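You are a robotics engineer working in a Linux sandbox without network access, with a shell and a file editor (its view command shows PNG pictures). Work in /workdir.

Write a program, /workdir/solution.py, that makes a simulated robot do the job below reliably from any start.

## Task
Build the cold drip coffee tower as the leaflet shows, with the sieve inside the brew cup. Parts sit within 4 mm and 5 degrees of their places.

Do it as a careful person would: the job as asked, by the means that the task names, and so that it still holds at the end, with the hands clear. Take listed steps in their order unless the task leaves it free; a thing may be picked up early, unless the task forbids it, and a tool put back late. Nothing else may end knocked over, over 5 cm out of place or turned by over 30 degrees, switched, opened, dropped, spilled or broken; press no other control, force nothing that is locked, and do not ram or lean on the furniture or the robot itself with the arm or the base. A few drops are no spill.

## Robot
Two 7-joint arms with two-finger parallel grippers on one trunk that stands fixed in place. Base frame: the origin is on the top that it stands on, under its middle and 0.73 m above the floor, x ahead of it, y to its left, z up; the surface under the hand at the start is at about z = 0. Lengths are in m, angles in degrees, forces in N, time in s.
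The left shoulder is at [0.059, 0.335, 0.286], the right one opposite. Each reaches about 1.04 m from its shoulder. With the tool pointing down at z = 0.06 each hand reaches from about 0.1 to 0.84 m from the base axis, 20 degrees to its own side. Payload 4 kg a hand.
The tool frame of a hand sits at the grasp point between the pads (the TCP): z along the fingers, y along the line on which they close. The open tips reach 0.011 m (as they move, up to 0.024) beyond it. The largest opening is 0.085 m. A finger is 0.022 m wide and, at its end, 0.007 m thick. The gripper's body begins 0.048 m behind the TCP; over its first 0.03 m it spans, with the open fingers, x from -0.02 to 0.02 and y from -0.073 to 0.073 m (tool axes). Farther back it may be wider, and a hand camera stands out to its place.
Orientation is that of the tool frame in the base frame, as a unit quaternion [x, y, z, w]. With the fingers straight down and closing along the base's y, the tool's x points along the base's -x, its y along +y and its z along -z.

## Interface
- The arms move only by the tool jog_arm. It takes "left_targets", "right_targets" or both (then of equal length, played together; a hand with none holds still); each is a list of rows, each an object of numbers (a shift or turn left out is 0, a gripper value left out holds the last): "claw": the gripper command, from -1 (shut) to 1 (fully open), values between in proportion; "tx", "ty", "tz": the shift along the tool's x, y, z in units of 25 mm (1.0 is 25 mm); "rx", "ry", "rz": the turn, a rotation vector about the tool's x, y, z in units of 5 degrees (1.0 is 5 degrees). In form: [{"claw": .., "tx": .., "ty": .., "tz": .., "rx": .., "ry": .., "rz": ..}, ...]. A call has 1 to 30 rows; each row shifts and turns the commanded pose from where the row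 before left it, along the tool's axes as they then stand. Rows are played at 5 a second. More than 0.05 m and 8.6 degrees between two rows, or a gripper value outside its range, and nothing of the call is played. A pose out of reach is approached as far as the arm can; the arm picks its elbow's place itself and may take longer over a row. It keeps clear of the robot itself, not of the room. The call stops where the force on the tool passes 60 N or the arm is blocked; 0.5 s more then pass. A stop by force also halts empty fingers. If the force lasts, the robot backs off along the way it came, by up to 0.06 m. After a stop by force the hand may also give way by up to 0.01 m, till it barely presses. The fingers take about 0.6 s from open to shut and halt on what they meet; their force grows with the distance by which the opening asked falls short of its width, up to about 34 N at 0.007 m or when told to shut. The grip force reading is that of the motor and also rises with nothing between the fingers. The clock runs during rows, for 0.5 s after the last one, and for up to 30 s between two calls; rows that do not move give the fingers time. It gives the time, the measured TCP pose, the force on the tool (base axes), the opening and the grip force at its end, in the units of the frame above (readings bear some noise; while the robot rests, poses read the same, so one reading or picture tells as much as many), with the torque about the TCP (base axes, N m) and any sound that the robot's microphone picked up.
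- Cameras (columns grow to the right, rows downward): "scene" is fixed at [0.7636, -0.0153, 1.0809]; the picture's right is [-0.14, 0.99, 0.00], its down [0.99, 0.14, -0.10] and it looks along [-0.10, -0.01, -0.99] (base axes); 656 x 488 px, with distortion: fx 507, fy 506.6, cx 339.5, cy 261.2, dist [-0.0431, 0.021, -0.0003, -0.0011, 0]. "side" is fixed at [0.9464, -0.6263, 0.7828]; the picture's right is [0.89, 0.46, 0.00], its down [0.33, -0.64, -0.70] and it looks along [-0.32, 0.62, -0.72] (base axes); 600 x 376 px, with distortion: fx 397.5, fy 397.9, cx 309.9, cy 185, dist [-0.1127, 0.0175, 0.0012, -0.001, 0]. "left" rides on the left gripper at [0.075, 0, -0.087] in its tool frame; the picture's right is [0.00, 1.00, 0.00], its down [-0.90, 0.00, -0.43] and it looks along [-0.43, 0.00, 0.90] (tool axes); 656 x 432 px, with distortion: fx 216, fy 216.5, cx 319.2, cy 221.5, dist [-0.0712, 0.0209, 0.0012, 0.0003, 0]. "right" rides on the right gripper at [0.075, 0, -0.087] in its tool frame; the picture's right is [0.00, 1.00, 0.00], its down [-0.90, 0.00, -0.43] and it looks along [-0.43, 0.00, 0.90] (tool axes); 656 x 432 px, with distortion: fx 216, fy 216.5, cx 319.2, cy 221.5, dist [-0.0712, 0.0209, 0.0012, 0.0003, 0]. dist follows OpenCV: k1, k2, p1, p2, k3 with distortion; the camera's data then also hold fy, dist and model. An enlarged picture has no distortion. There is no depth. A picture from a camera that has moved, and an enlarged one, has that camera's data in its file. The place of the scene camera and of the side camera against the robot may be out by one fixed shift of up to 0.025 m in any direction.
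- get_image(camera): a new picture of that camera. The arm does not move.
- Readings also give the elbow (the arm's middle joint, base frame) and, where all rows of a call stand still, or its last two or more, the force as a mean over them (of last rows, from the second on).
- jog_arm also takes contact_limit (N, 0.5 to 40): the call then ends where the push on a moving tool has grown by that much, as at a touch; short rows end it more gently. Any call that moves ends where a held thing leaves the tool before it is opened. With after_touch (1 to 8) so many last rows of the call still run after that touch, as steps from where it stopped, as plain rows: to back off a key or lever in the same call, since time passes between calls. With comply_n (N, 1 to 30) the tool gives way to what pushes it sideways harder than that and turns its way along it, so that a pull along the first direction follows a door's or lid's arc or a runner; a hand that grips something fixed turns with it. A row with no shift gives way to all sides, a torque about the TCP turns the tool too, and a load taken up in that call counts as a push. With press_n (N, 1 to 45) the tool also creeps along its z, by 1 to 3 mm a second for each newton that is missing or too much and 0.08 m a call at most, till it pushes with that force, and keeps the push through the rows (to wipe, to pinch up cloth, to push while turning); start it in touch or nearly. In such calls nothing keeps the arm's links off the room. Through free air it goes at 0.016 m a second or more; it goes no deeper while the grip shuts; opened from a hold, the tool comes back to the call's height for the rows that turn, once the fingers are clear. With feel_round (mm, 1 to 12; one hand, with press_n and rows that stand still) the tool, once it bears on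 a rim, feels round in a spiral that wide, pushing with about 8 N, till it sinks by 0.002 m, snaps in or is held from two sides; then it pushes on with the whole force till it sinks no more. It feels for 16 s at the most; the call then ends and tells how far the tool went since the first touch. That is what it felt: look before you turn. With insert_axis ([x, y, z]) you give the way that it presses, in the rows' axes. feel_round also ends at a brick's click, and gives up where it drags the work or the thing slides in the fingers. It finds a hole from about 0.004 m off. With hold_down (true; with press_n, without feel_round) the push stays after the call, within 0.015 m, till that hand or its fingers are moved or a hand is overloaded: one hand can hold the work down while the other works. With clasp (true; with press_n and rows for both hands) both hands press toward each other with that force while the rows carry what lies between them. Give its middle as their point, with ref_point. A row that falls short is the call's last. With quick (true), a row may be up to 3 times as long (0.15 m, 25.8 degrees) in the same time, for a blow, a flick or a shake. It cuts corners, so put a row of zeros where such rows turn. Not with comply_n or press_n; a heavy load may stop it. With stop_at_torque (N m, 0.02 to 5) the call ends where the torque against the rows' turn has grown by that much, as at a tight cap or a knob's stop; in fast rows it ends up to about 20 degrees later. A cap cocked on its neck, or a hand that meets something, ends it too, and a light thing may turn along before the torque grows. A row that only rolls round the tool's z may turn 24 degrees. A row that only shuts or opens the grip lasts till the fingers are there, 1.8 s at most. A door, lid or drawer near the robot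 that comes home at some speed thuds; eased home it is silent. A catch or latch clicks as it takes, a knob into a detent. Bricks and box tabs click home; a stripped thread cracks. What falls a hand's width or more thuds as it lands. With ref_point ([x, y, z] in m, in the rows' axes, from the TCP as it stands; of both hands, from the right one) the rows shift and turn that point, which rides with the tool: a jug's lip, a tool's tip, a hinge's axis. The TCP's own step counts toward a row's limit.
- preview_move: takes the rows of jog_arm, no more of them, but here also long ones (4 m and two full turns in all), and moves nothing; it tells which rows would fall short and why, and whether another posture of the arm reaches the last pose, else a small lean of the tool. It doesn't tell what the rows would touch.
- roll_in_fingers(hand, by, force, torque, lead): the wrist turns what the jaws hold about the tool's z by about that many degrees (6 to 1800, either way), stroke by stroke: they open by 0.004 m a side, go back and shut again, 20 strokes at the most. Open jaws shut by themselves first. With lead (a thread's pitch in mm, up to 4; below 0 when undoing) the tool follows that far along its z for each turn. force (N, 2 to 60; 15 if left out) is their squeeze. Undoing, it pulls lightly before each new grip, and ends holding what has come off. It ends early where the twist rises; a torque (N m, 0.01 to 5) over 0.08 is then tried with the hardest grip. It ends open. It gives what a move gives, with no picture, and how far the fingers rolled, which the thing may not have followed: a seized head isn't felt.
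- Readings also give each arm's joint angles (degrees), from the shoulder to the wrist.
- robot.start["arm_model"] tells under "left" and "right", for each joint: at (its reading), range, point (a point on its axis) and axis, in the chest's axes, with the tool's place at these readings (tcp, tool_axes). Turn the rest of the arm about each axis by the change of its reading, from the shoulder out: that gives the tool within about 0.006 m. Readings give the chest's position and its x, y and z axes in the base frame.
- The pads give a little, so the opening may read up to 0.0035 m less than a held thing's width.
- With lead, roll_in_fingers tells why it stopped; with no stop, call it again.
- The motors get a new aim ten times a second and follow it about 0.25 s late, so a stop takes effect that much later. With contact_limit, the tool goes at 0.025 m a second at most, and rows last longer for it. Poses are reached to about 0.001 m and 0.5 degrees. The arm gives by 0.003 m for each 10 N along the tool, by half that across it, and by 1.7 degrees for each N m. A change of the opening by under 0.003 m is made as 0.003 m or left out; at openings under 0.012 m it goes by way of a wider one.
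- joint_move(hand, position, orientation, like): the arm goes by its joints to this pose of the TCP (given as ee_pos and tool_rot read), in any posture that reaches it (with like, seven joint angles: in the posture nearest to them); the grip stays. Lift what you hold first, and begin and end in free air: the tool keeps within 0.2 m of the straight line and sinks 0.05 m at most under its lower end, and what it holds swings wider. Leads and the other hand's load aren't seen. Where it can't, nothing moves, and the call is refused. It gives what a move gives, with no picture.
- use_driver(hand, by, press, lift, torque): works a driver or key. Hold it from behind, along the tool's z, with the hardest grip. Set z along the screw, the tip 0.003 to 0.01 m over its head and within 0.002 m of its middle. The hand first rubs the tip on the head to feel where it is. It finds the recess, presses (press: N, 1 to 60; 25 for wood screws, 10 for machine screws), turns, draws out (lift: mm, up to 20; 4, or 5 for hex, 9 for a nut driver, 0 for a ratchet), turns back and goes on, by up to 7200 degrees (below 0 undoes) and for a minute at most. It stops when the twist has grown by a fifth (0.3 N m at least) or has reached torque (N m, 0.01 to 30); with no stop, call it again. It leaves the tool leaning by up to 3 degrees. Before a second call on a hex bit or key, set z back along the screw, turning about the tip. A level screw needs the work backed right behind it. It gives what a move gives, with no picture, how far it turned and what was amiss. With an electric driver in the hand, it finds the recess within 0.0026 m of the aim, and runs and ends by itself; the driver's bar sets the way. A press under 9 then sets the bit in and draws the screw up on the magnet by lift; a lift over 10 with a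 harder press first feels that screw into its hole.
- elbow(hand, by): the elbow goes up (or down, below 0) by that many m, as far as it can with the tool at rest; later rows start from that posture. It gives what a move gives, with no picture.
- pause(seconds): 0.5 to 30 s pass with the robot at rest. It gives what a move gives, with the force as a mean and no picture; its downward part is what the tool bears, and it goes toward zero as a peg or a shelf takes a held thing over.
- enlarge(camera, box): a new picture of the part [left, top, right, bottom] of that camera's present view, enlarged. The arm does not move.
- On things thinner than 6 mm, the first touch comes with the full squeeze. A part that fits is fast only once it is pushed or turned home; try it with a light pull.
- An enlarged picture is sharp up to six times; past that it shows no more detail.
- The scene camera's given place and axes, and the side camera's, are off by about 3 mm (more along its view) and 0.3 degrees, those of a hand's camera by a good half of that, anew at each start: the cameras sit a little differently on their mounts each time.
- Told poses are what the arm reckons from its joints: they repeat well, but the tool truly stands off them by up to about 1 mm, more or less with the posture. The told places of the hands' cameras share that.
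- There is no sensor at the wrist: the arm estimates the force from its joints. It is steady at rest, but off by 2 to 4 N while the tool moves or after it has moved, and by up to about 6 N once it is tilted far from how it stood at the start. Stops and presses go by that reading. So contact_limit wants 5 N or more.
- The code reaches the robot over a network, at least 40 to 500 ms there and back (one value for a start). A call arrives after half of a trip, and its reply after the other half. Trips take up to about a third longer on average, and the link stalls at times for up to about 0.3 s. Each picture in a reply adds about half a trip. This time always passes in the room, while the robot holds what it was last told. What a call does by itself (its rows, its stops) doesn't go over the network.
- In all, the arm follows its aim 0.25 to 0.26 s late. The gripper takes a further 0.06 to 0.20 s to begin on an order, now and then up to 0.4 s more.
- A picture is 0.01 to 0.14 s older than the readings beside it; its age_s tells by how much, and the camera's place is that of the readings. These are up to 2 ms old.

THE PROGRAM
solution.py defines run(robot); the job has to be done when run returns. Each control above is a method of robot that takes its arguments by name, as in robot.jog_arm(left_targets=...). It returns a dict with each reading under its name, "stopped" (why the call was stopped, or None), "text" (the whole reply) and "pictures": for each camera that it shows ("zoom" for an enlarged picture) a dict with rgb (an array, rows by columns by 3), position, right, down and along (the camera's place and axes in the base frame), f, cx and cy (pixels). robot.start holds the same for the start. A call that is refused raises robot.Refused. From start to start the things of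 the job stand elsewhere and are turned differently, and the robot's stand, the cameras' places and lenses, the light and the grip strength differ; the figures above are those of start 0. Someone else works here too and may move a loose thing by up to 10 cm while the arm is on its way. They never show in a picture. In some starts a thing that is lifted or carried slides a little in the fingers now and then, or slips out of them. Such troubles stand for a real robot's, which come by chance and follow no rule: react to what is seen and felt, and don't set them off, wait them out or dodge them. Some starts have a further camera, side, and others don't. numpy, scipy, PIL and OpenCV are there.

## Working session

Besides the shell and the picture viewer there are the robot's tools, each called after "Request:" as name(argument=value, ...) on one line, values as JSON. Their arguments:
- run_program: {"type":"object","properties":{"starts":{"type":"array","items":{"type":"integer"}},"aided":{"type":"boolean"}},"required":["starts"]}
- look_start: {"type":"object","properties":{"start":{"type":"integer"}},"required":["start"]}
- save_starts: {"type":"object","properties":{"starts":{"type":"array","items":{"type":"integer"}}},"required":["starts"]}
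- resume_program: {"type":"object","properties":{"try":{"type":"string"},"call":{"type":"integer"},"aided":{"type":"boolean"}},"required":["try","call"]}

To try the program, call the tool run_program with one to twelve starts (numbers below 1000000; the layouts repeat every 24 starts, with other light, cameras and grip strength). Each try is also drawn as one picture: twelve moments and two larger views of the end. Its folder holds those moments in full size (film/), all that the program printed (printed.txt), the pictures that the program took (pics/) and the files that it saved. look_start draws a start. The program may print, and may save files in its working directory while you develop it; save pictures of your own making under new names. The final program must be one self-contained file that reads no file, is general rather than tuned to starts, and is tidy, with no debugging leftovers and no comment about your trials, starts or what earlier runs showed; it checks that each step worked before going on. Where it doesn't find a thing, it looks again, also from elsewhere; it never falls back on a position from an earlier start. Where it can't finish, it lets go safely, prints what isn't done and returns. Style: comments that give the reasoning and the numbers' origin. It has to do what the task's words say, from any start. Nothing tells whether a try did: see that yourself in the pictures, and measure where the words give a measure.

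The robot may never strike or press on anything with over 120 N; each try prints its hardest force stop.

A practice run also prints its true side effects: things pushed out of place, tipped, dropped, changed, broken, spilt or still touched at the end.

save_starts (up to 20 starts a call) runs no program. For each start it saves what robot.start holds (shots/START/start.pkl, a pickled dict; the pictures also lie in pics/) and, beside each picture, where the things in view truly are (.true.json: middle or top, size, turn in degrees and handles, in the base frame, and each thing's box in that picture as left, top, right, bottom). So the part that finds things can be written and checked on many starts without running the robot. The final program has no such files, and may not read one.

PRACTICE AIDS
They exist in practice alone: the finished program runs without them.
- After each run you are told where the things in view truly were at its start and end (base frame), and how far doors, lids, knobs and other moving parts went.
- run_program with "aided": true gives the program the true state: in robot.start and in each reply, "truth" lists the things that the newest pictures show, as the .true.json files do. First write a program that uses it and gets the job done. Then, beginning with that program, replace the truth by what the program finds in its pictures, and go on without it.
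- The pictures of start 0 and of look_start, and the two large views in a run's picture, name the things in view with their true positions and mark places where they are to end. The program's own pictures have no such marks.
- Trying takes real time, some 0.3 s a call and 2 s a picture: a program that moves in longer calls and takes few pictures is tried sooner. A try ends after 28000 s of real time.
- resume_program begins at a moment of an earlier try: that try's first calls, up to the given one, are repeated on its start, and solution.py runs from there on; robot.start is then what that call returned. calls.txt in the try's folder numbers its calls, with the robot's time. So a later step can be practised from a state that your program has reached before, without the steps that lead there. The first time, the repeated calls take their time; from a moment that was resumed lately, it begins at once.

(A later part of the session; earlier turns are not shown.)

```bash
cd /workdir; cat src/g_job.py
```

```text
# ---------------------------------------------------------------- the job

# The leaflet's steps: the part, the step whose part bears it (0 is the base), and the figures of its Place.
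# The fingers are too thick to open inside the cup, so the sieve is let go 15 mm over the cup's floor.
STEPS = {1: (CARAFE, 0, (0, 0, 20), 5),
         **{2 + post: (LONG_POST, 0, PITCH / MM * way + (0, 0, 6), 14) for post, way in enumerate(around(3))},
         5: (RING, 0, (0, 0, 136), 22),
         6: (CUP, 5, (0, 0, -23), 32),
         7: (SIEVE, 6, (0, 0, 4.5), 55.5, 15),
         8: (DISH, 6, (0, 0, 53), 7),
         **{9 + post: (SHORT_POST, 2 + post, (0, 0, 139), 13) for post in range(3)},
         12: (RING, 0, (0, 0, 230), 14),
         13: (RESERVOIR, 12, (0, 0, -20), 29),
         14: (LID, 13, (0, 0, 97), 7),
         15: (ROD, 14, (0, 0, -62), 81)}
TRIES = 14  # for each step


class Job:
    def __init__(self, robot):
        readings = dict(robot.start)
        self.setbacks = (Trouble, robot.Refused, ValueError)  # the last from a fit that has nothing to go on
        self.arms = [Arm(robot, name, readings) for name in HANDS]
        self.scene = Camera(robot, "scene")
        self.table = Table()
        self.plan = Planner(self.table, self.arms)
        self.origin = None  # where the part in hand was taken from
        self.failures = 0  # at the present step

    # ---- moving

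    def go(self, arm, goal, within=6 * MM):
        arm.raise_elbow()
        *stops, goal = self.plan.route(arm, goal)
        stride = 28 * MM if arm.load else 45 * MM
        for stop in stops:
            if min(norm(stop.p - arm.pose.p) + 0.1 * norm(turn_between(stop.R, arm.pose.R)), norm(stop.p - goal.p)) > 3 * MM:
                arm.move(stop, stride, max(within, 6 * MM))
                arm.raise_elbow()
        arm.move(goal, stride, within)
        arm.raise_elbow()

    @staticmethod
    def parking(arm):
        """High beside the arm's own end of the mat, where it hides nothing from the scene camera."""
        return Pose((0.42, arm.side * 0.52, 0.34), turn(UP * arm.side * 150 * DEG) @ DOWN)

    def park(self, arm):
        goal = self.parking(arm)
        if arm.load:
            goal = Pose(goal.p, arm.pose.R)
        if norm(arm.pose.p - goal.p) > 30 * MM:
            self.go(arm, goal, 25 * MM)
        if not arm.load:
            arm.unwind(goal)

    # ---- finding things

    def scene_views(self, margin):
        """Enlarged pictures along the mat, which overlap by more than a ring's width."""
        low, high = self.table.mat
        reach = (high[0] - low[0]) / 2 + margin + 70 * MM
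        middles = np.linspace(low[1] + 0.1 - margin, high[1] - 0.1 + margin, 2 + int((high[1] - low[1]) / 0.3))
        return [self.scene.look(camera_pose(self.scene.lens), ((low[0] + high[0]) / 2, y, low[2]) + reach * around(12),
                                [arm.hand for arm in self.arms]) for y in middles]

    def measure_mat(self, view):
        self.scene.mat, points = find_mat(view)
        self.table.mat = np.percentile(points, (0.5, 99.5), axis=0)

    def learn_hand(self, arm, base):
        """Looks at the base with the hand turned four ways, which parts the camera's error from the base's place."""
        # Nothing as laid out stands higher than 0.17 m.
        over = Pose(base.pose.p * (1, 1, 0) + UP * 0.22, DOWN)
        turns = over * spins(24)
        views = []
        for roll, pitch in ((-135, 0), (-45, 12), (45, 0), (135, -12)):
            tool = turns[np.argmin(np.abs(arm.posture(turns)[3] + arm.side * roll * DEG))]
            if not views:
                arm.move(tool.raised_to(0.3))
            arm.move(tool.twisted(np.r_[0, 0, 0, tool.R[:, 1] * pitch * DEG], base.middle))
            if not views:
                wide = arm.look(base.surroundings(70 * MM))
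                arm.camera.mat = find_mat(wide)[0]
                base, _ = locate([wide], base, (), spans((45, 45, 0)), leeway(base, (2, 2, 2), 0, 3), True)
            views.append(arm.look(base.surroundings(10 * MM)))
        base = Thing(BASE, Pose(base.pose.p, frame_on(UP, base.pose.R[:, 0])).raised_to(MAT))
        base = calibrate(views, base, leeway(base, (5, 5, 2), 0, 3))
        arm.move(arm.pose.raised_to(0.3))
        arm.move(self.parking(arm), within=25 * MM)
        if min(agreement([view], [base], ()) for view in views) < LIKELY:
            raise Trouble("the base is not where it was seen")
        return base

    def get_ready(self):
        """Finds the base, ties the three cameras together on it, and finds the parts."""
        for arm in self.arms:
            arm.move(arm.pose.raised_to(max(arm.pose.p[2], 0.34)), within=25 * MM)
            arm.unwind(self.parking(arm))
            arm.move(self.parking(arm), within=25 * MM)
        for camera in (self.scene, *(arm.camera for arm in self.arms)):
            camera.offset, camera.error = np.zeros(3), np.zeros(6)
        whole = self.scene.look(camera_pose(self.scene.lens))
        self.measure_mat(whole)
        views = self.scene_views(0)
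        seen = self.table.find_standing(BASE, views, LIKELY)
        if not seen:
            raise Trouble("the base is not in sight")
        left = self.learn_hand(self.arms[0], Thing(BASE, seen.pose.raised_to(MAT)))
        right = self.learn_hand(self.arms[1], left)
        if norm(left.pose.p - right.pose.p) > 8 * MM:
            raise Trouble("the base has been moved")
        base = Thing(BASE, Pose((left.pose.p + right.pose.p) / 2, frame_on(UP, left.pose.R[:, 0] + right.pose.R[:, 0])))
        for camera, own in ((self.arms[0].camera, left), (self.arms[1].camera, right), (self.scene, seen)):
            camera.offset = base.pose.p - own.pose.p
        self.table.begin(base)
        self.measure_mat(whole)
        self.table.gather(views)

    def survey(self):
        """Checks the tower and the loose parts from above, and searches for any part that is missing."""
        table = self.table
        for arm in self.arms:
            self.park(arm)
        views, whole = self.scene_views(STRAY), self.scene.look(camera_pose(self.scene.lens))
        for thing in table.confirm(views, [thing for thing in table.loose if all(arm.load is not thing for arm in self.arms)]):
            table.lose(thing)
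        view = best_view(views, table.tower[0].middle)
        if agreement([view], table.tower, table.loose) < LIKELY:
            moved = spun([view], search([view], table.tower, (), spans((110, 110, 0))), ())
            if agreement([view], moved, table.loose) > LIKELY:
                table.move_tower(moved, True)
        for shape in table.missing():
            self.seek(shape, views, whole)
        if not table.missing():
            table.remember(whole)

    def outlooks(self, shape, views, whole):
        """Views, and places in them, to seek a part in: where the scene has changed, then all along the mat by hand."""
        table = self.table
        table.changes = table.changes_in(whole)
        yield views, table.places(STRAY)
        table.changes = None
        low, high = table.mat
        stations = [np.array([(low[0] + high[0]) / 2, y, table.level]) for y in np.linspace(low[1] + 0.05, high[1] - 0.05, 5)]
        for centre in sorted(stations, key=lambda centre: norm(centre - table.lost.get(shape, table.foot))):
            arm = self.free_arm(centre)
            self.go(arm, self.plan.vantage(arm, centre, centre + 0.42 * UP + 0.12 * around(8), np.zeros(8)), 25 * MM)
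            places = [place for place in table.places(STRAY) if abs(place[1] - centre[1]) < 0.16]
            yield [arm.look(centre + 0.3 * around(12))], places

    def seek(self, shape, views, whole):
        """Looks for a missing part. A match counts only once a hand has seen it from close by and from two sides."""
        for outlook in self.outlooks(shape, views, whole):
            tried = []
            for thing, value in self.table.find(shape, *outlook, fallen=True):
                if value > LIKELY and len(tried) < 3 and not any(map(thing.matches, tried)):
                    tried.append(Thing(shape, thing.pose))
                    self.table.loose.append(thing)
                    if self.verify(thing):
                        return
                    self.table.loose.remove(thing)

    def audit(self):
        """Looks at the whole tower from either side, and strikes off the parts that are no longer in it."""
        table, views = self.table, []
        skin = np.concatenate([thing.skin for thing in table.tower])
        centre = (skin.min(0) + skin.max(0)) / 2
        for arm in self.arms:
            if not arm.load:
                self.park(self.plan.other(arm))
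                eyes = self.plan.side_eyes(arm, centre + UP * 50 * MM)
                self.go(arm, self.plan.vantage(arm, centre, eyes, 8 * eyes[:, 2]), 25 * MM)
                views.append(arm.look(skin))
        self.register(views, 0)
        fallen = []
        for thing in table.tower[:0:-1]:
            others = table.things(thing)
            if sum(len(view.marks([thing], others, 5)[0]) for view in views) < 40:  # the sieve, for one, is hidden
                continue
            # Shade takes the colour out of steel and china, so clear edges count by themselves.
            found, value = locate(views, thing, others, spans((2, 2, 0)), leeway(thing, (1, 1, 1), 1), count=1)
            if value < 0.55 and likeness(views, found, others) < SEATED:
                table.lose(thing)
                fallen.append(thing)
            elif thing.shape is RING:  # all that is under it is caged in by its posts
                break
        if any(thing.shape is RING for thing in fallen):
            table.fixtures += fallen  # they may still hang about there, so the hands keep off
            raise Wrecked("the tower has come apart")
        if fallen:
            raise Trouble("parts have come off the tower")

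    # ---- taking

    def inspect(self, arm, thing, hover):
        """Measures the thing from two sides, ending at that pose of the tool. Tells how like its shape it looks."""
        table = self.table
        asides = hover.shifted(70 * MM * around(8) + 20 * MM * UP)
        eyes = (asides * arm.mount).p
        parallax = angle(eyes - thing.middle, (hover * arm.mount).p - thing.middle)
        hidden = [1 - in_sight(thing.skin, eye, [Hand(pose, arm.opening), *table.things(thing)]).mean()
                  for eye, pose in zip(eyes, asides)]
        costs = (np.maximum(arm.strain(asides) - 0.5, 0) * 2 + hidden - parallax
                 + np.maximum(1 - table.clearance(arm.cloud(asides, arm.skin)) / (25 * MM), 0) * 2)
        self.go(arm, asides[np.argmin(costs)])
        frame = thing.surroundings(20 * MM if thing.upright else 40 * MM)  # a lying part may be the other way round
        views = [arm.look(frame)]
        self.go(arm, hover)
        views.append(arm.look(frame))
        others = table.things(thing)
        if thing.upright:
            found, _ = locate(views, thing, others, leeway(thing, (12, 12, 10), 0, 4), leeway(thing, (2, 2, 2), 1, 2))
        else:
            # From above, a tilt is seen only roughly, so the search starts wide, led by the colours, and closes in.
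            found = thing
            for shift, lean in ((20, 35), (10, 15), (4, 6)):
                coarse, fine = leeway(found, (shift, shift, shift), lean, 6), leeway(found, (2, 2, 2), 4, 2)
                found = right_way_round(views, locate(views, found, others, coarse, fine, shift > 4)[0], others)
            flat = Thing(thing.shape, thing.shape.resting(found.middle, thing.shape.lying(found.pose.axis), table.level))
            flat, value = locate(views, flat, others, spans((5, 5, 0), (0, 0, 4)), spans((2, 2, 0), (0, 0, 2)))
            found = flat if value > agreement(views, [found], others) - 0.05 else found
        values = [likeness([view], found, others) for view in views]
        borne = -8 * MM < found.skin[:, 2].min() - table.level < 25 * MM  # by the mat, a fixture or the base
        if min(values) < LIKELY or not borne or not table.has_room(found, thing):
            table.mirages.append(thing)
            raise Lost(thing, "is not where it was seen")
        thing.pose = found.pose
        return np.mean(values)

    def free_arm(self, point):
        """The arm on that side, unless it holds something. The other one is taken out of its way."""
        arm = min(self.arms, key=lambda arm: (bool(arm.load), -arm.side * point[1]))
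        self.park(self.plan.other(arm))
        return arm

    def verify(self, thing):
        """Measures the thing from close by. Tells whether it is surely there."""
        arm = self.free_arm(thing.middle)
        eyes = thing.middle + np.concatenate([height * UP + 0.06 * around(8) for height in (0.24, 0.32, 0.4)])
        try:
            return self.inspect(arm, thing, self.plan.vantage(arm, thing.middle, eyes, 5 * eyes[:, 2])) > SURE
        except Upset:
            raise
        except Trouble:
            return False

    def check_neighbours(self, arm, thing):
        near = [other for other in self.table.loose if other is not thing and norm(other.middle - thing.middle) < 0.19]
        if near and self.failures < 3:
            for other in self.table.confirm([arm.look(np.concatenate([other.surroundings(15 * MM) for other in near]))], near):
                raise Lost(other, "has been moved")

    def take(self, choice, place):
        """Grips the chosen part and lifts it clear. The choice is made anew where a closer look speaks against it."""
        for _ in range(3):
            arm, thing, grasp, spin = choice
            self.park(self.plan.other(arm))
            arm.grip(grasp.width + 2 * grasp.slack)
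            planned = (thing.pose * spin * grasp.pose)[0]
            self.inspect(arm, thing, planned.shifted(-planned.axis * HOVER))
            self.check_neighbours(arm, thing)
            tool = (thing.pose * spin * grasp.pose)[0]
            if norm(turn_between(tool.R, planned.R)) < 10 * DEG and self.plan.taking(arm, thing, grasp, spin)[1] is not None:
                break
            choice = self.plan.choose([thing], place)
            if choice is None:
                raise Trouble(f"there is no way to take the {thing.shape.name}")
        else:
            raise Trouble(f"the {thing.shape.name} looks different each time")
        back = tool.shifted(-tool.axis * HOVER)
        if norm(back.p - arm.pose.p) > 5 * MM:
            arm.move(back)
        arm.move(tool.shifted(-tool.axis * 50 * MM), 15 * MM, 0.8 * MM)
        view = arm.look(thing.surroundings(10 * MM))
        if locate([view], thing, self.table.things(thing), spans((2, 2, 0)), spans((1, 1, 1)), count=1)[1] < LIKELY:
            arm.move(back, 15 * MM)
            raise Lost(thing, "has just been moved")
        if arm.feel(tool, 4.5 * MM) > 3 * MM:
            arm.move(back, 15 * MM)
            raise Trouble(f"the hand met something on its way to the {thing.shape.name}")
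< truncated lines 282-321 >
... near = np.concatenate([thing.surroundings(shift * MM)] + [anchor.skin for anchor in anchors])
        near = near[(norm(near - place.pose.p - UP * place.entry) < 0.09) | (np.arange(len(near)) < len(thing.skin))]
        views = [one.look(near, [self.plan.other(one).hand]) for one in (arm, self.plan.other(arm))]
        moved = self.register(views) if anchors else 0
        if arm.load:
            # Between the pads a part can slide and swing, but hardly move across them. A ring's rim has more play.
            guess, ring = arm.pinched(thing), lean / 3 if thing.shape.holes else 0
            coarse = spans((shift, 2, shift), (ring, lean, ring), arm.pose.R)
            fine = spans((1.5, 1, 1.5), (2, 2, 2) if ring else (0.7, 2, 0.7), arm.pose.R)
        else:
            guess = Thing(thing.shape, thing.pose.shifted(moved))
            coarse, fine = leeway(guess, (shift, shift, shift), lean), leeway(guess, (1.5, 1.5, 1.5), 2, 2)
        # Little shows of a part that is down in its place, and that little fits many poses nearly as well.
        trust = 0.15 if norm(thing.pose.p - place.pose.p) < place.drop + 4 * MM else 0.04
        found, value = locate(views, guess, table.things(thing), coarse, fine, trust=trust)
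        seen = value > LIKELY if arm.load else likeness(views, found, table.things(thing)) > SEATED
        if seen:
            thing.pose = found.pose
            if arm.load:
                arm.in_hand = arm.pose.inverse() * thing.pose
        return seen

    @staticmethod
    def seat(thing, place):
        """The thing's pose at the place, turned about its axis as little as it may be."""
        seat = place.pose
        R = turn(swing(thing.pose.axis, seat.axis)) @ thing.pose.R
        if thing.shape.holes:
            R = seat.R @ turn(UP * 120 * DEG * np.round(turn_between(seat.R, R)[2] / (120 * DEG)))
        return Pose(seat.p, R)

    def miss(self, thing, place, lift):
        """How far any point of the thing is from where it would be so high over its seat."""
        return norm(thing.skin - self.seat(thing, place).shifted(UP * lift).at(thing.shape.skin)).max()

    def aim(self, arm, place, lift):
        return self.seat(arm.load, place).shifted(UP * lift) * arm.in_hand.inverse()

    def insert(self, arm, place, dither):
        """Lines the held part up just over its mouth and lowers it in. Tells whether it has got down to its seat."""
        thing, over = arm.load, place.entry + 6 * MM
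        for _ in range(4):
            arm.move(self.aim(arm, place, over), 8 * MM, 1 * MM)
            if not self.sight(arm, thing, place, 6, 5) and not self.sight(arm, thing, place, 22, 14):
                return False
            if self.miss(thing, place, over) < 2.5 * MM:
                break
        else:
            return False
        arm.move(self.aim(arm, place, over - 2 * MM).shifted(dither), within=0.6 * MM)
        left = arm.feel(self.aim(arm, place, place.drop).shifted(dither), 2 * MM)
        if self.sight(arm, thing, place, 5, 5):
            left = max(thing.middle[2] - place.pose.p[2] - place.drop - thing.shape.height / 2,
                       self.miss(thing, place, place.drop) - 2 * MM)
        return left < 3 * MM

    def let_go(self, arm, release):
        arm.load = None
        arm.grip(arm.held_width + 2 * release)
        arm.move(arm.pose.shifted(-arm.pose.axis * 25 * MM), 6 * MM)
        arm.move(arm.pose.shifted(-arm.pose.axis * (HOVER - 25 * MM)), 20 * MM)

    def goal(self, arm, place):
        """The tool's pose for letting go at the place. A part that cannot get there as it is held is put back."""
        thing = arm.load
        _, tool = self.plan.setting(arm, thing, arm.in_hand.inverse(), round(arm.held_width, 3), place)
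        if tool is None:
            self.put_back(arm)
            raise Trouble(f"the {thing.shape.name} was held badly")
        return tool

    def put(self, arm, place):
        """Sets the held part in its place, lets go and checks that it sits there."""
        thing, watcher = arm.load, self.plan.other(arm)
        tool = self.goal(arm, place)
        self.park(watcher)
        self.go(arm, tool.shifted(UP * (place.entry - place.drop + ARRIVAL)))
        self.go(watcher, self.plan.watch_pose(arm, place), 25 * MM)
        watcher.grip(WIDEST)
        # The later attempts are to the side by about a joint's play and chamfer, in case the pictures mislead.
        for dither in (np.zeros(3), np.zeros(3), *(1.2 * MM * around(3))):
            if not self.sight(arm, thing, place, 22, 14):
                raise Trouble(f"the {thing.shape.name} is not seen in the hand")
            if self.insert(arm, place, dither):
                break
            arm.move(arm.pose.shifted(UP * (place.pose.p[2] + place.entry + 15 * MM - thing.pose.p[2])), 6 * MM)
        else:
            raise Upset(f"the {thing.shape.name} does not go in")
        # The play of the joints would add up from storey to storey, so a part is eased toward the base's own axis.
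        off = (self.table.foot - thing.middle) * (1, 1, 0)
        if 0.6 * MM < norm(off) < 6 * MM:
            arm.move(arm.pose.shifted(unit(off) * min(norm(off), 2 * MM)))
        self.let_go(arm, place.release)
        self.check(arm, thing, place)

    def check(self, arm, thing, place):
        """Makes sure that the part sits in its place. The cup hides the sieve from all but a view from above."""
        seat = self.seat(thing, place)
        for attempt in range(3):
            thing.pose = seat
            if attempt:
                eyes = thing.middle + 0.3 * UP + 0.05 * attempt * around(8)
                self.go(arm, self.plan.vantage(arm, thing.middle, eyes, np.zeros(8)), 25 * MM)
            seen = self.sight(arm, thing, place, 4, 3) or self.sight(arm, thing, place, 12, 15)
            if seen and self.miss(thing, place, 0) < 3.5 * MM:
                # Of the measured pose only the play to the side is kept; the rest follows from what bears the part.
                thing.pose = Pose(np.r_[thing.middle[:2], place.pose.p[2]], place.pose.R)
                return
        raise Trouble(f"the {thing.shape.name} does not sit right") if seen else Lost(thing, "is not in its place")

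    def set_down(self, arm, tool):
        """Lowers the held part till it is borne, at about that pose of the tool. If that is in a hole, it feels round."""
        self.go(arm, tool.shifted(UP * 45 * MM))
        for dither in (np.zeros(3), *(3 * MM * around(6)), np.zeros(3)):
            arm.move(arm.pose.raised_to(tool.p[2] + 45 * MM), 8 * MM)
            arm.move(tool.shifted(dither + UP * 40 * MM), within=1 * MM)
            if arm.feel(tool.shifted(dither), 4 * MM) < 6 * MM:
                break
        self.let_go(arm, 4 * MM)

    def put_back(self, arm):
        """Sets the held part down where it was taken from or, if there is no way there, on a free spot as it is held."""
        try:
            self.set_down(arm, self.origin * arm.in_hand.inverse())
        except Trouble as trouble:
            spot = arm.load and not isinstance(trouble, Upset) and self.free_spot(arm.load, arm.load.pose.axis)
            if not spot:
                raise
            self.set_down(arm, arm.pose.shifted(spot.pose.p - arm.load.pose.p))

    # ---- the steps

    def holder(self):
        return next((arm for arm in self.arms if arm.load), None)

    def free_spot(self, thing, axis, shun=None):
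        """The roomiest place nearby, within easy reach and not by the part to shun, for the thing to rest with that axis."""
        low, high = self.table.mat
        resting = Thing(thing.shape, thing.shape.resting(thing.middle, axis, self.table.level))
        shifts = lattice(spans((200, 200, 0)), 20 * MM, 0)[:, :3]
        first, last = resting.box(10 * MM)
        shifts = shifts[np.all((first + shifts > low)[:, :2] & (last + shifts < high)[:, :2], 1)]
        room, there = self.table.clearance(shifts[:, None] + resting.skin, [thing]), thing.middle + shifts
        apart = np.minimum(norm(there - shun.middle), 0.2) if shun else 0
        best = np.argmax(np.minimum(room, 30 * MM) - 0.05 * norm(shifts) - 0.1 * self.table.awkwardness(there) + 0.2 * apart)
        spot = Thing(thing.shape, resting.pose.shifted(shifts[best]))
        return Place(spot, (0, 0, 0), 0) if room[best] > 4 * MM else None

    def set_aside(self, thing, onward=None, shun=None):
        """Sets the thing on a free spot from which it can be taken to the onward place. Tells whether there was a way."""
        pose = thing.pose
        # It is to stand, or else to lie with its top toward the robot.
        axes = [UP] * int(thing.shape.stands) + [thing.shape.lying(way) for way in around(8)[[4, 3, 5, 2, 6]]]
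        if thing.shape is SIEVE:  # too low to be stood up from the side, but its disc rights it from a lean of 45 degrees
            axes[1:] = unit(UP + around(8))
        for spot in filter(None, (self.free_spot(thing, axis, shun) for axis in axes)):
            thing.pose = settled = Pose(spot.pose.p).raised_to(self.table.level) if spot.pose.axis[2] > 0.5 else spot.pose
            suits = not onward or self.plan.choose([thing], onward)
            thing.pose = pose
            choice = suits and self.plan.choose([thing], spot)
            if choice:
                arm = self.take(choice, spot)
                self.set_down(arm, self.goal(arm, spot))
                thing.pose = settled
                return True
        return False

    def make_room(self, thing):
        """Sets aside the closest of the loose parts that hem the thing in. Tells whether it has."""
        gaps = {other: other.gap(thing.skin).min() for other in self.table.loose if other is not thing}
        return any(self.set_aside(other, shun=thing) for other in sorted(gaps, key=gaps.get) if gaps[other] < 45 * MM)

    def shove(self, thing):
        """Pushes a part that no grasp gets at into the open."""
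        plan = self.plan.shoving(thing)
        if plan:
            arm, start, end = plan
            self.park(self.plan.other(arm))
            arm.grip(0)
            self.go(arm, start.shifted(-start.axis * HOVER))
            arm.move(start.shifted(-start.axis * 40 * MM), 15 * MM, 1 * MM)
            if arm.feel(start, 4 * MM) < 3 * MM:
                arm.feel(end, 4 * MM)
            arm.move(arm.pose.shifted(-arm.pose.axis * HOVER), 10 * MM)
            raise Lost(thing, "had to be pushed into the open")

    def bring(self, shape, place):
        """Brings a part of that shape to the place. If no one grasp suits both ends, it only makes it ready for that."""
        arm = self.holder()
        if arm and (arm.load.shape is not shape or self.failures % 3 == 0):
            self.put_back(arm)
        if not self.holder():
            things = [thing for thing in self.table.loose if thing.shape is shape]
            if not things:
                raise Trouble(f"no {shape.name} is found")
            choice = self.plan.choose(things, place)
            if not choice:
                if not self.verify(things[0]):
                    raise Lost(things[0], "is not where it was seen")
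                choice = self.plan.choose(things, place)
            if not choice:
                # The neighbours are left where they are till a push has been given its chance.
                if not self.set_aside(things[0], place) and not (self.failures > 1 and self.make_room(things[0])):
                    self.shove(things[0])
                raise Trouble(f"the {shape.name} could not be taken as it lay")
            arm = self.take(choice, place)
        thing = arm.load
        self.put(arm, place)
        return thing

    def pick_up_reservoir(self):
        """A reservoir that is off its stand leans on other parts or may topple into the tower, so it is seen to first."""
        table, stand = self.table, self.table.stand
        for thing in [thing for thing in table.loose if thing.shape is RESERVOIR]:
            down = not thing.upright or any(arm.load is thing for arm in self.arms)
            off = stand and (down or norm(thing.pose.p - stand.pose.p) > STAND.radius)
            if off and (self.verify(stand) or down):
                stand.pose = Pose(stand.pose.p).raised_to(table.level)
                self.bring(RESERVOIR, Place(stand, (0, 0, 1), 16))
                self.survey()
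            elif down and len(table.tower) == 1 and not self.failures:
                self.set_aside(thing, Place(table.tower[0], (0, 0, 210), 29))
                self.survey()

    def steps_left(self):
        return [step for step in STEPS if step not in self.table.seated]

    def next_step(self):
        step = self.steps_left()[0]
        shape, support, *figures = STEPS[step]
        if step <= 5 and self.failures < TRIES - 3:  # before the first ring roofs it in
            self.pick_up_reservoir()
        thing = self.bring(shape, Place(self.table.seated[support], *figures))
        self.table.loose.remove(thing)
        self.table.seated[step] = thing

    def build(self):
        """Takes stock and does the next step, over and over; so after any trouble it goes on from what it finds."""
        upset = False
        for _ in range(len(STEPS) * TRIES):
            try:
                if not self.table.tower:
                    self.get_ready()
                self.survey()
                if upset or not self.steps_left():
                    self.audit()
                if not self.steps_left():
                    return
                self.next_step()
                upset, self.failures = False, 0
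            except self.setbacks as trouble:
                print(f"Trouble: {trouble}.")
                if isinstance(trouble, Lost):
                    self.table.lose(trouble.thing)
                upset, self.failures = isinstance(trouble, Upset), self.failures + 1
                if self.failures == TRIES or isinstance(trouble, Wrecked):
                    return
            self.plan.whim = 0.7 * np.clip(self.failures - 1, 0, 4)

    def lower(self, arm):
        """Lowers the held part right where it is, till something bears it."""
        arm.feel(arm.pose.shifted(UP * (self.table.level - arm.load.skin[:, 2].min())), 4 * MM)
        self.let_go(arm, 4 * MM)

    def finish(self):
        """Lets go of what is still held, takes the hands clear and tells what is not done."""
        for action, arm in itertools.product((self.put_back, self.lower, self.park), self.arms):
            try:
                if self.table.tower and (arm.load or action == self.park):
                    action(arm)
            except self.setbacks as trouble:
                print(f"Trouble: {trouble}.")
        undone = [STEPS[step][0].name for step in self.steps_left()]
        print("Not in place: " + ", ".join(undone) + "." if undone else "The tower is built.")


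def run(robot):
    job = Job(robot)
    try:
        job.build()
    finally:
        job.finish()
```

```bash
cd /workdir; sed -n 236,306p runs/048_start281/log.txt | cut -c1-260; grep -n "" runs/048_start281/calls.txt | awk -F'[ :]+' '1' | grep -E " (8[1-5][0-9])\.[0-9]" | cut -c1-200 | head -80
```

```text
 705.0   confirm - [('ring', 0.9), ('reservoir', 0.69), ('lid', 0.84), ('short post', 0.83), ('short post', 0.77), ('short post', 0.77), ('rod', 0.69)]  []
 705.0 CHOOSE ('left', 'short post [694.5 281.3   8.7] tilt 0.0', 'tilt 15', array([ 2.39,  0.  , 77.42]), 'slack', 0.008, 'cost 0.93') 1.2s
 708.8   grip left 38.0 -> 38.3 0.0
 713.6   locate d057 short post [695.6 285.2  10.3] tilt 0.2 moved [1.   3.72 1.56] 0.2deg agr [0.8  0.83] shifts [0. 0. 0.] [0. 0. 0.] 0.3s
 713.6   inspected short post [695.6 285.2  10.3] tilt 0.2 0.68
 713.6   confirm - [('ring', 0.33), ('short post', 0.23), ('short post', 0.53)]  []
 717.5   locate d058 short post [695.6 285.4  10. ] tilt 0.2 moved [ 0.04  0.21 -0.31] 0.0deg agr [0.85] shifts [0. 0. 0.] 0.0s
 720.7   feel left left 0.9 F [-1.6  0.3  0.5] j [ -4  50  -4  73 -12  49  61] 
 723.8   grip left 0.0 -> 21.6 32.4
 740.2   grip right 85.0 -> 85.3 0.0
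 740.2   locate d059 short post [580.7 -76.3 196.8] tilt 0.3 moved [ 0.06  0.06 -0.59] 0.2deg agr [0.82 0.67] shifts [-0.25  0.   -0.38] [0.11 0.29 0.8 ] 0.3s
 744.2   locate d060 short post [580.4 -76.4 172.8] tilt 0.3 moved [0.09 0.19 0.07] 0.1deg agr [0.76 0.68] shifts [-0.11  0.03 -0.23] [0.1  0.14 0.71] 0.3s
 751.2   feel left left 0.4 F [-0.7 -1.   1.3] j [39 40  3 63 -3 62  1] 
 751.2   locate d061 short post [580.2 -76.2 153.8] tilt 0.3 moved [ 0.17  0.23 -0.07] 0.2deg agr [0.66 0.65] shifts [-0.1   0.12 -0.16] [ 0.19 -0.01  0.8 ] 0.2s
 751.2   insert True miss 0.5
 753.9   grip left 29.6 -> 29.7 0.0
 758.5   locate d062 short post [579.4 -75.5 153.6] tilt 0.1 moved [-0.37  0.33 -0.1 ] 0.1deg agr [0.83 0.69] shifts [-0.2   0.17 -0.54] [0.04 0.17 0.82] 0.3s
 758.5   LIKE sight short post 0.69 agr 0.75 marks [105, 150]
 758.5 PLACED short post [579.5 -75.6 153.7] tilt 0.0 off [ 29.38 -51.25] cpu 9 real 1135
 758.5 SNAP s0488_step9.pkl
 764.5     move left [0.42 0.52 0.34] err 2.5 mm 0.23 deg j [-12  13  20  86  -4  82  63] pred [-4 82 62] strain 0.00
 768.4   confirm - [('ring', 0.89), ('reservoir', 0.68), ('lid', 0.84), ('short post', 0.76), ('short post', 0.74), ('rod', 0.68)]  []
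 768.4 CHOOSE ('left', 'short post [694.5 340.6   8.7] tilt 0.0', 'tilt 8', array([ 1.29,  0.  , 79.15]), 'slack', 0.008, 'cost 0.69') 0.1s
 771.2   grip left 38.0 -> 38.3 0.1
 777.3     ELBOW left -13 -> -5 tool moved 0.5 mm 0.32 deg dt 1.3 
 777.3   locate d063 short post [695.8 345.3  10.6] tilt 0.0 moved [1.3  4.67 1.84] 0.0deg agr [0.81 0.87] shifts [0. 0. 0.] [0. 0. 0.] 0.3s
 777.3   inspected short post [695.8 345.3  10.6] tilt 0.0 0.69
 777.3   confirm - [('ring', 0.29), ('short post', 0.76)]  []
 781.3   locate d064 short post [695.5 345.3   9.6] tilt 0.0 moved [-0.28  0.02 -0.98] 0.0deg agr [0.92] shifts [0. 0. 0.] 0.0s
 784.5   feel left left 0.8 F [-0.6 -0.7 -0.2] j [ 3 50  8 71 -7 52 -2] 
 786.7   grip left 0.0 -> 21.6 32.7
 798.2   grip right 85.0 -> 85.3 0.1
 798.2   locate d065 short post [581.3  28.2 197.4] tilt 0.2 moved [ 0.01 -0.07 -0.36] 0.4deg agr [0.74 0.77] shifts [-0.23 -0.22 -0.24] [ 0.09 -0.13  0.91] 0.3s
 802.1   locate d066 short post [580.   26.7 172.7] tilt 0.3 moved [-0.14  0.09 -0.08] 0.4deg agr [0.74 0.71] shifts [-0.36 -0.34 -0.25] [0.02 0.16 0.8 ] 0.2s
 809.1   feel left left 0.2 F [-1.2 -0.7  0.2] j [29 37 -2 68  1 67  0] 
 809.1   locate d067 short post [579.7  26.9 154. ] tilt 0.1 moved [-0.1  -0.05  0.07] 0.3deg agr [0.7  0.72] shifts [-0.43 -0.4  -0.21] [0.1  0.04 0.86] 0.2s
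 809.1   insert True miss 0.4
 812.0   grip left 29.6 -> 29.7 0.0
 816.6   locate d068 short post [579.5  27.4 153.9] tilt 0.3 moved [-0.14 -0.08  0.18] 0.3deg agr [0.88 0.71] shifts [-0.21 -0.2  -0.21] [-0.13  0.18  0.88] 0.2s
 816.6   LIKE sight short post 0.77 agr 0.78 marks [108, 155]
 816.6 PLACED short post [579.5  27.2 153.7] tilt 0.0 off [29.41 51.51] cpu 7 real 1233
 816.6 SNAP s0529_step10.pkl
 822.3     move left [0.42 0.52 0.34] err 2.2 mm 0.33 deg j [-19  13  11  86  -2  82  60] pred [-1 82 59] strain 0.00
 825.5   confirm - [('ring', 0.9), ('reservoir', 0.69), ('lid', 0.83), ('short post', 0.77), ('rod', 0.68)]  []
 825.5 CHOOSE ('left', 'short post [694.5 222.    8.7] tilt 0.0', 'tilt 0', array([ 0.  ,  0.  , 79.24]), 'slack', 0.008, 'cost 0.25') 0.0s
 827.8   grip left 38.0 -> 38.3 0.1
 833.0   locate d069 short post [695.8 225.2  10. ] tilt 0.1 moved [1.34 3.05 1.25] 0.1deg agr [0.73 0.79] shifts [0. 0. 0.] [0. 0. 0.] 0.3s
 833.0   inspected short post [695.8 225.2  10. ] tilt 0.1 0.63
 833.0   confirm - [('lid', 0.46)]  []
 837.7   locate d070 short post [695.8 225.    9.5] tilt 0.1 moved [ 0.07 -0.12 -0.47] 0.0deg agr [0.89] shifts [0. 0. 0.] 0.0s
 840.7   feel left left 0.5 F [-1.3  0.8  1.2] j [12 57  8 55 -7 69  2] 
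 842.8   grip left 0.0 -> 21.6 33.0
 842.8       TRUTH short post [581. -76. 207.] tilt 6
 845.2 TROUBLE something was heard to fall
 845.2 SNAP s0550_survey.pkl
 845.2       TRUTH short post [ 787. -327. -674.] tilt 67
 850.1 TROUBLE something was heard to fall
 850.1 SNAP s0551_survey.pkl
 850.1       TRUTH short post [ 599. -322. -719.] tilt 90
 850.1   confirm - [('ring', 0.89), ('reservoir', 0.69), ('lid', 0.84), ('rod', 0.69)]  []
 850.1 AUDIT begins
 854.5   locate d071 short post [579.9  27.1 154.1] tilt 0.3 moved [ 0.19 -0.27  0.32] 0.3deg agr [0.87] shifts [-0.01  0.    0.76] 0.0s
 854.5   locate d072 short post [576.9 -72.9 153.5] tilt 0.5 moved [-2.64  3.07 -0.28] 0.5deg agr [0.39] shifts [-0.01  0.    0.76] 0.0s
 854.5   LIKE audit short post 0.28 agr 0.39 marks [107]
 854.5   locate d073 dish [550.4 -26.  175.2] tilt 0.8 moved [ 0.82 -1.87  0.43] 0.8deg agr [0.73] shifts [-0.01  0.    0.76] 0.0s
 854.5   locate d074 cup [550.4 -25.  121.6] tilt 0.4 moved [ 0.71 -0.28 -0.1 ] 0.4deg agr [0.85] shifts [-0.01  0.    0.76] 0.0s
 854.5   locate d075 ring [550.5 -24.4 144.4] tilt 0.4 moved [-0.22  0.04 -0.38] 0.4deg agr [0.88] shifts [-0.01  0.    0.76] 0.0s
 854.5 TROUBLE parts have come off the tower
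 854.5 SNAP s0558_survey.pkl
 858.5   confirm - [('ring', 0.89), ('reservoir', 0.69), ('lid', 0.84), ('rod', 0.7)]  []
 858.5 FIND d076 short post 13.2s scene changes 1
525:525 812.0 s jog_arm
526:526 814.4 s jog_arm
527:527 816.6 s jog_arm
528:528 816.7 s enlarge
529:529 816.8 s enlarge
530:530 822.3 s jog_arm
531:531 825.5 s jog_arm
532:532 825.6 s enlarge
533:533 825.7 s enlarge
534:534 825.8 s enlarge
535:535 826.0 s enlarge
536:536 826.1 s enlarge
537:537 827.8 s jog_arm
538:538 831.1 s jog_arm
539:539 831.2 s enlarge
540:540 833.0 s jog_arm
541:541 833.1 s enlarge
542:542 833.6 s enlarge
543:543 835.7 s jog_arm
544:544 836.7 s jog_arm
545:545 837.7 s jog_arm
546:546 837.8 s enlarge
547:547 840.7 s jog_arm
548:548 841.6 s jog_arm
549:549 842.8 s jog_arm
550:550 845.2 s jog_arm
551:551 850.1 s jog_arm
552:552 850.3 s enlarge
553:553 850.4 s enlarge
554:554 850.6 s enlarge
555:555 850.7 s enlarge
556:556 850.8 s enlarge
557:557 854.5 s jog_arm
558:558 854.6 s enlarge
559:559 858.5 s jog_arm
560:560 858.6 s enlarge
561:561 858.7 s enlarge
562:562 858.9 s enlarge
563:563 859.0 s enlarge
564:564 859.1 s enlarge
```

```bash
cd /workdir; cat dev/hook.py | head -150; cat dev/drop.py; sed -n 280,325p src/g_job.py
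```

```text
# ================= development hook (never in the final program)
import pickle as _pk, time as _tm, traceback as _tb, os as _os
_LOG = open('log.txt', 'w'); _S = dict(n=0, job=None, t0=_tm.time())
np.set_printoptions(precision=2, suppress=True, linewidth=200)
def log(*a):
    j = _S['job']; print('%6.1f' % (j.arms[0].readings['time_s'] if j else 0), *a, file=_LOG, flush=True)
def _th(t):
    return (t.shape.name, np.array(t.pose.p), np.array(t.pose.R))
def _vw(v):
    return dict(pic=dict(rgb=cv2.imencode('.png', (v.rgb * 255 + 0.5).astype(np.uint8))[1], position=np.array(v.told.p), right=np.array(v.told.R[:, 0]), down=np.array(v.told.R[:, 1]),
                         along=np.array(v.told.R[:, 2]), f=v.f, cx=v.centre[0], cy=v.centre[1]), name=v.camera.name, error=v.camera.error.copy(), offset=np.array(v.camera.offset), mat=v.camera.mat,
                shift=np.array(v.shift), hands=[(np.array(h.pose.p), np.array(h.pose.R), h.low, h.high) for h in v.hands])
def _dump(tag, **kw):
    _S['n'] += 1; name = 'd%03d_%s.pkl' % (_S['n'], tag.replace(' ', '_'))
    _pk.dump(kw, open(name, 'wb')); return name
def _desc(t):
    return '%s %s tilt %.1f' % (t.shape.name, np.round(t.pose.p * 1000, 1), angle(t.pose.axis, UP) / DEG)
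def _wrap(owner, name, after=None, before=None):
    old = owner[name] if isinstance(owner, dict) else getattr(owner, name)
    def new(*a, **k):
        t = _tm.process_time(); b = before(*a, **k) if before else None
        r = old(*a, **k)
        if after: after(r, b, _tm.process_time() - t, *a, **k)
        return r
    if isinstance(owner, dict): owner[name] = new
    else: setattr(owner, name, new)
def _loc(r, b, dt, views, thing, others, coarse, fine, coloured=False, count=3, trust=0):
    if coloured: return
    n = _dump('loc_' + thing.shape.name, views=[_vw(v) for v in views], thing=_th(thing), found=_th(r[0]), others=[_th(o) for o in others], coarse=coarse, fine=fine)
    log('  locate', n[:4], _desc(r[0]), 'moved', (r[0].middle - thing.middle) * 1000, '%.1fdeg' % (norm(turn_between(thing.pose.R, r[0].pose.R)) / DEG), 'agr', np.array([agreement([v], [r[0]], others) for v in views]), 'shifts', *[v.shift * 1000 for v in views], '%.1fs' % dt)
_wrap(globals(), 'locate', _loc)
def _find(r, b, dt, self, shape, views, places, fallen=False):
    if not fallen: return
    n = _dump('find_' + shape.name, views=[_vw(v) for v in views], places=places, tower=[_th(t) for t in self.tower], fixtures=[_th(t) for t in self.fixtures], loose=[_th(t) for t in self.loose], level=self.level, truth=_S['truth'], changes=self.changes)
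    log('FIND', n[:4], shape.name, '%.1fs' % dt, views[0].camera.name, 'changes', self.changes is not None and int(self.changes.sum()))
    for t, v in r[:5]: log('     ', _desc(t), '%.2f' % v, 'credit', self.credit(t))
_wrap(Table, 'find', _find)
_wrap(Table, 'gather', lambda r, b, dt, self, views: (log('gather %.1fs' % dt, 'missing', [s.name for s in self.missing()], 'stand', self.stand and _desc(self.stand)), [log('   ', _desc(t), '%.2f' % likeness([best_view(views, t.middle)], t, self.things(t))) for t in self.loose]))
_wrap(Job, 'verify', lambda r, b, dt, self, t: log('  VERIFY', r, _desc(t)))
_wrap(Job, 'inspect', lambda r, b, dt, self, arm, t, h: log('  inspected', _desc(t), '%.2f' % r))
_wrap(Planner, 'shoving', lambda r, b, dt, self, t: log('SHOVE', _desc(t), t.pose.axis, r and (r[0].name, r[1].at(UP * fingertip(0)) * 1000, (r[2].p - r[1].p) * 1000, r[1].axis), '%.1fs' % dt))
_wrap(Job, 'set_aside', lambda r, b, dt, self, t, *a, **k: log('ASIDE', r, b, '->', _desc(t), list(k), '%.1fs' % dt), lambda self, t, *a, **k: _desc(t))
def _confirm(r, b, dt, self, views, things):
    n = _dump('confirm', views=[_vw(v) for v in views], things=[_th(t) for t in things], all=[_th(t) for t in self.things()]) if r else '-'
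    log('  confirm', n[:4], [(t.shape.name, round(float(likeness([best_view(views, t.middle)], t, self.things(t))), 2)) for t in things], 'ABSENT' * bool(r), [t.shape.name for t in r])
_wrap(Table, 'confirm', _confirm)
_wrap(globals(), 'calibrate', lambda r, b, dt, views, *a: log('calibrate', views[0].camera.name, _desc(r), views[0].camera.error[:3] * 1000, views[0].camera.error[3:] / DEG, np.array([agreement([v], [r], ()) for v in views]), *[v.shift * 1000 for v in views]))
_wrap(Planner, 'choose', lambda r, b, dt, *a: log('CHOOSE', r and (r[0].name, _desc(r[1]), 'tilt %.0f' % (angle(r[2].pose.axis, -UP) / DEG), r[2].pose.p * 1000, 'slack', r[2].slack, 'cost %.2f' % r[2].cost), '%.1fs' % dt))
def _move(r, b, dt, self, goal, *a, **k):
    e = norm(self.pose.p - goal.p) * 1000
    j = np.array(self.readings[self.name + '_joint angles'])
    if _S.get('verbose') or e > 2 or np.any(np.abs(j) > (168, 120, 168, 142, 168, 114, 170)):
        log('    move', self.name, goal.p, 'err %.1f mm %.2f deg' % (e, norm(turn_between(self.pose.R, goal.R)) / DEG), 'j', j.round().astype(int), 'pred', np.round(np.array(self.posture(self.pose)[1:]) / DEG).astype(int), 'strain %.2f' % self.strain(self.pose))
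_wrap(Arm, 'move', _move)
_wrap(Arm, 'feel', lambda r, b, dt, self, *a: log('  feel', self.name, 'left %.1f' % (r * 1000), 'F', np.array(self.readings[self.name + '_ft_force']), 'j', np.round(self.readings[self.name + '_joint angles']).astype(int), self.readings['stopped'] or ''))
_wrap(Arm, 'grip', lambda r, b, dt, self, w: log('  grip', self.name, '%.1f -> %.1f' % (w * 1000, self.opening * 1000), self.readings[self.name + '_gripper_force']))
def _jog(r, b, dt, self, *a, **k):
    t = self.readings['text'].split('time_s')[0].strip()
    snd = [l for l in self.readings['text'].split('\n') if 'sound' in l.lower() or 'heard' in l.lower()]
    if len(t) > 2 or snd: log('    TEXT', t[:200], snd)
_wrap(Arm, 'jog', _jog)
_wrap(Planner, 'route', lambda r, b, dt, self, arm, goal: (dt > 3 or _S.get('verbose')) and log('    route', arm.name, len(r), '%.1fs' % dt))
_wrap(Job, 'insert', lambda r, b, dt, self, arm, place, d: log('  insert', r, 'miss %.1f' % (self.miss(arm.load, place, place.drop) * 1000)))
_wrap(Job, 'next_step', lambda r, b, dt, self: log('PLACED', _desc(self.table.tower[-1]), 'off', (self.table.tower[-1].middle - self.table.foot)[:2] * 1000, 'cpu %.0f real %.0f' % (dt, _tm.time() - _S['t0'])))
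_old_trouble = Trouble.__init__
def _tr(self, msg): _old_trouble(self, msg); log('TROUBLE', msg)
Trouble.__init__ = _tr
def dev(job, robot):
    job.build(); job.finish()
# ---- snapshots for resume_program
import io as _io, base64 as _b64, zlib as _zl
class _Pk(_pk.Pickler):
    def persistent_id(self, o):
        if o is _S.get('robot'): return ('robot',)
        if o is _S['robot'].Refused: return ('refused',)
        if isinstance(o, np.ndarray) and o.dtype == np.float32 and o.ndim == 3: return ('zip', _zl.compress((np.clip(o, 0, 1) * 255 + 0.5).astype(np.uint8).tobytes()), o.shape)
        if isinstance(o, Shape): return ('shape', o.name)
        if isinstance(o, type) and globals().get(o.__name__) is o: return ('class', o.__name__)
        if isinstance(o, np.ndarray) and o.dtype == np.uint8 and o.ndim == 3: return ('image', o.shape)
class _Up(_pk.Unpickler):
    def persistent_load(self, i):
        if i[0] == 'robot': return _S['robot']
        if i[0] == 'refused': return _S['robot'].Refused
        if i[0] == 'zip': return np.frombuffer(_zl.decompress(i[1]), np.uint8).reshape(i[2]) / np.float32(255)
        if i[0] == 'image': return np.zeros(i[1], np.uint8)
        if i[0] == 'class': return globals()[i[1]]
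        return next(s for s in globals().values() if isinstance(s, Shape) and s.name == i[1])
def _snap(tag):
    f = _io.BytesIO(); _Pk(f).dump(_S['job']); name = 's%04d_%s.pkl' % (_S['calls'], tag.replace(' ', '_'))
    open(name, 'wb').write(f.getvalue()); log('SNAP', name)
_SEEN = {}
def _truth(tr):
    _S['truth'] = tr; j = _S['job']
    for t in (tr['things'] if isinstance(tr, dict) else tr):
        if t['name'] in ('green counter mat', 'platter'): continue
        c = np.array(t.get('centre', (0, 0, 0))); old = _SEEN.setdefault(t['name'], [])
        if not any(norm(c - o) < 0.004 for o in old):
            old.append(c)
            if _S['calls'] > 12 and not any(norm(x.middle - c) < 0.004 for x in j.table.things()) and not any(a.load and norm(a.load.middle - c) < 0.004 for a in j.arms): log('      TRUTH', t['name'], c * 1000, 'tilt', t.get('tilt'))
class _Counted:
    def __init__(self, robot): self._r = robot; self.start = robot.start; self.Refused = robot.Refused
    def __getattr__(self, name):
        def call(**k):
            _S['calls'] += 1
            if _S.get('pending'): _truth(_S.pop('pending'))
            r = getattr(self._r, name)(**k)
            if r.get('truth'): _S['pending'] = r['truth']; _S['truth'] = r['truth']
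            return r
        return call
_wrap(Job, 'next_step', lambda r, b, dt, self: _snap('step%d' % (len(self.table.tower) - 1)))
_wrap(Job, 'get_ready', lambda r, b, dt, self: _snap('ready'))
_wrap(Job, 'survey', None, lambda self: self.failures and _snap('survey'))
_RESUME = None
def run(robot):
    robot = _S['robot'] = _Counted(robot); _S['truth'] = robot.start.get('truth'); _S['calls'] = 0
    if _RESUME:
        _S['calls'] = _RESUME[0]; job = _Up(_io.BytesIO(_zl.decompress(_b64.b64decode(_RESUME[1])))).load()
        fresh = Table()
        if 'tower' in vars(job.table): job.table.seated = dict(enumerate(vars(job.table).pop('tower')))
        if 'mat' in vars(job): job.table.mat = vars(job).pop('mat'); job.table.last_view, job.table.last_parts = job.table.first_view, job.table.first_parts
        for k, v in vars(fresh).items(): vars(job.table).setdefault(k, v)
    else:
        job = Job(robot)
    _S['job'] = job
    try:
        if _RESUME and 'survey' in _RESUME[2]:
            job.failures = min(job.failures, 1)
        dev(job, robot)
    except Exception:
        log(_tb.format_exc()); print(_tb.format_exc()[-1200:])
    import resource; log('END real %.0f rss %d MB' % (_tm.time() - _S['t0'], resource.getrusage(0).ru_maxrss / 1024))
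_wrap(Arm, 'unwind', lambda r, b, dt, self, g: list(b) != list(self.readings[self.name + '_joint angles']) and log('TEXT UNWIND', self.name, b, self.readings[self.name + '_joint angles'], self.pose.p, self.readings['text'][:150]), lambda self, g: list(self.readings[self.name + '_joint angles']))
_wrap(Job, 'audit', lambda r, b, dt, self: log('AUDIT ok'), lambda self: log('AUDIT begins'))
import sys as _sys
_old_likeness = likeness
def likeness(views, thing, others):
    r = _old_likeness(views, thing, others); who = _sys._getframe(1).f_code.co_name
    if who in ('audit', 'sight'): log('  LIKE', who, thing.shape.name, '%.2f' % r, 'agr %.2f' % agreement(views, [thing], others), 'marks', [len(v.marks([thing], others, 5)[0]) for v in views])
    return r
_wrap(Arm, 'raise_elbow', lambda r, b, dt, self: abs(b[0]) > 12 * DEG and log('    ELBOW', self.name, '%.0f -> %.0f' % (b[0] / DEG, self.swivel / DEG), 'tool moved %.1f mm %.2f deg' % (norm(self.pose.p - b[1].p) * 1000, norm(turn_between(b[1].R, self.pose.R)) / DEG), 'dt %.1f' % (self.readings['time_s'] - b[2]), self.readings['text'].split('time_s')[0].strip()[:100]), lambda self: (self.swivel, self.pose, self.readings['time_s']))
_wrap(Planner, 'way_out', lambda r, b, dt, self, arm: len(r) > 1 and log('  WAYOUT', [np.round((s.p - arm.pose.p) * 1000) for s in r], '%.1fs' % dt))
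_D = dict(rng=None, done=set(), due=None)
_P = {CARAFE: .1, LONG_POST: .12, RING: .12, CUP: .3, SIEVE: .6, DISH: .4, SHORT_POST: .2, RESERVOIR: .2, LID: .5, ROD: .9}
_old_put = Job.put
def _put(self, arm, place):
    if _D['rng'] is None: _D['rng'] = np.random.default_rng(int(abs(self.table.foot[1]) * 1e7) + _SALT)
    step = self.steps_left()[0]; rng = _D['rng']
    if step not in _D['done'] and arm.load.shape is STEPS[step][0]:
        _D['done'].add(step)
        if rng.random() < _P[arm.load.shape]:
            tool = self.goal(arm, place); self.park(self.plan.other(arm)); arm.raise_elbow()
            stops = [arm.pose] + self.plan.route(arm, tool.shifted(UP * (place.entry - place.drop + ARRIVAL)))
            poses = [p for a, b in zip(stops, stops[1:]) for line in [arm.line(a, b, 20 * MM)] for p in [(b, line[i]) for i in range(1, len(line.p))]]
            free = [i for i, (b, p) in enumerate(poses) if norm(((p * arm.in_hand).p - self.table.foot)[:2]) > 0.1] or [0]
            leg, there = poses[free[int(rng.integers(len(free)))]]
            for stop in stops[1:]:
                if stop is leg: break
                arm.move(stop, 28 * MM)
            arm.move(there, 28 * MM); log('TEXT FORCED DROP', _desc(arm.load))
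            arm.jog([{'claw': float(np.clip(2 * (arm.opening + 0.012) / WIDEST - 1, -1, 1))}, {}, {}, {}, {}, {'claw': -1}, {}, {}, {}, {}, {}])
    return _old_put(self, arm, place)
Job.put = _put
_SALT = 1
            arm.move(back, 15 * MM)
            raise Trouble(f"the hand met something on its way to the {thing.shape.name}")
        arm.move(tool, within=1 * MM)
        arm.grip(0)
        if abs(arm.opening - grasp.width) > 4.5 * MM:
            arm.grip(grasp.width + 2 * grasp.slack)
            arm.move(back, 15 * MM)
            self.table.mirages.append(thing)
            raise Lost(thing, "was not between the fingers")
        self.origin = arm.pinched(thing).pose
        arm.load, arm.in_hand, arm.held_width = thing, arm.pose.inverse() * self.origin, arm.opening
        for stop in self.plan.way_out(arm):
            arm.move(stop, 7 * MM)
        return arm

    # ---- setting down

    def register(self, views, least=LIKELY):
        """Lines the views up on the tower, so that a part is measured against it and not against the arms.

        What the views agree on is taken to be a move of the tower itself, which is returned.
        """
        tower, others = self.table.tower, self.table.things(*self.table.tower)
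        about = tower[0].middle
        found, _ = locate_together(views, tower, others, spans((5, 5, 0)), leeway(tower[0], (1, 1, 1), 0, 0.3), count=1)
        found = [Thing(thing.shape, thing.pose.raised_to(known.pose.p[2])) for thing, known in zip(found, tower)]
        for view in views:
            # A hand that is tilted far may be half a degree off its told pose, which makes 3 mm at the tower.
            across = spans((4, 4, 0), R=view.pose.R)
            seen, _ = locate_together([view], found, others, across, spans((0.7, 0.7, 1)), count=1, trust=0.08)
            view.shift = found[0].middle - seen[0].middle
        if agreement(views, found, others) < least:
            raise Upset("the tower is not where it was seen")
        moved = found[0].middle - about
        self.table.move_tower(found, norm(moved) > 3.5 * MM or all(thing.shape is not RING for thing in tower))
        return moved

    def sight(self, arm, thing, place, shift, lean):
        """Measures the part with both hands' cameras; it may be so far out (mm, degrees). Tells whether it was seen."""
        table = self.table
        anchors = table.tower if place.support in table.tower else []
        near = np.concatenate([thing.surroundings(shift * MM)] + [anchor.skin for anchor in anchors])
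        near = near[(norm(near - place.pose.p - UP * place.entry) < 0.09) | (np.arange(len(near)) < len(thing.skin))]
        views = [one.look(near, [self.plan.other(one).hand]) for one in (arm, self.plan.other(arm))]
        moved = self.register(views) if anchors else 0
        if arm.load:
```

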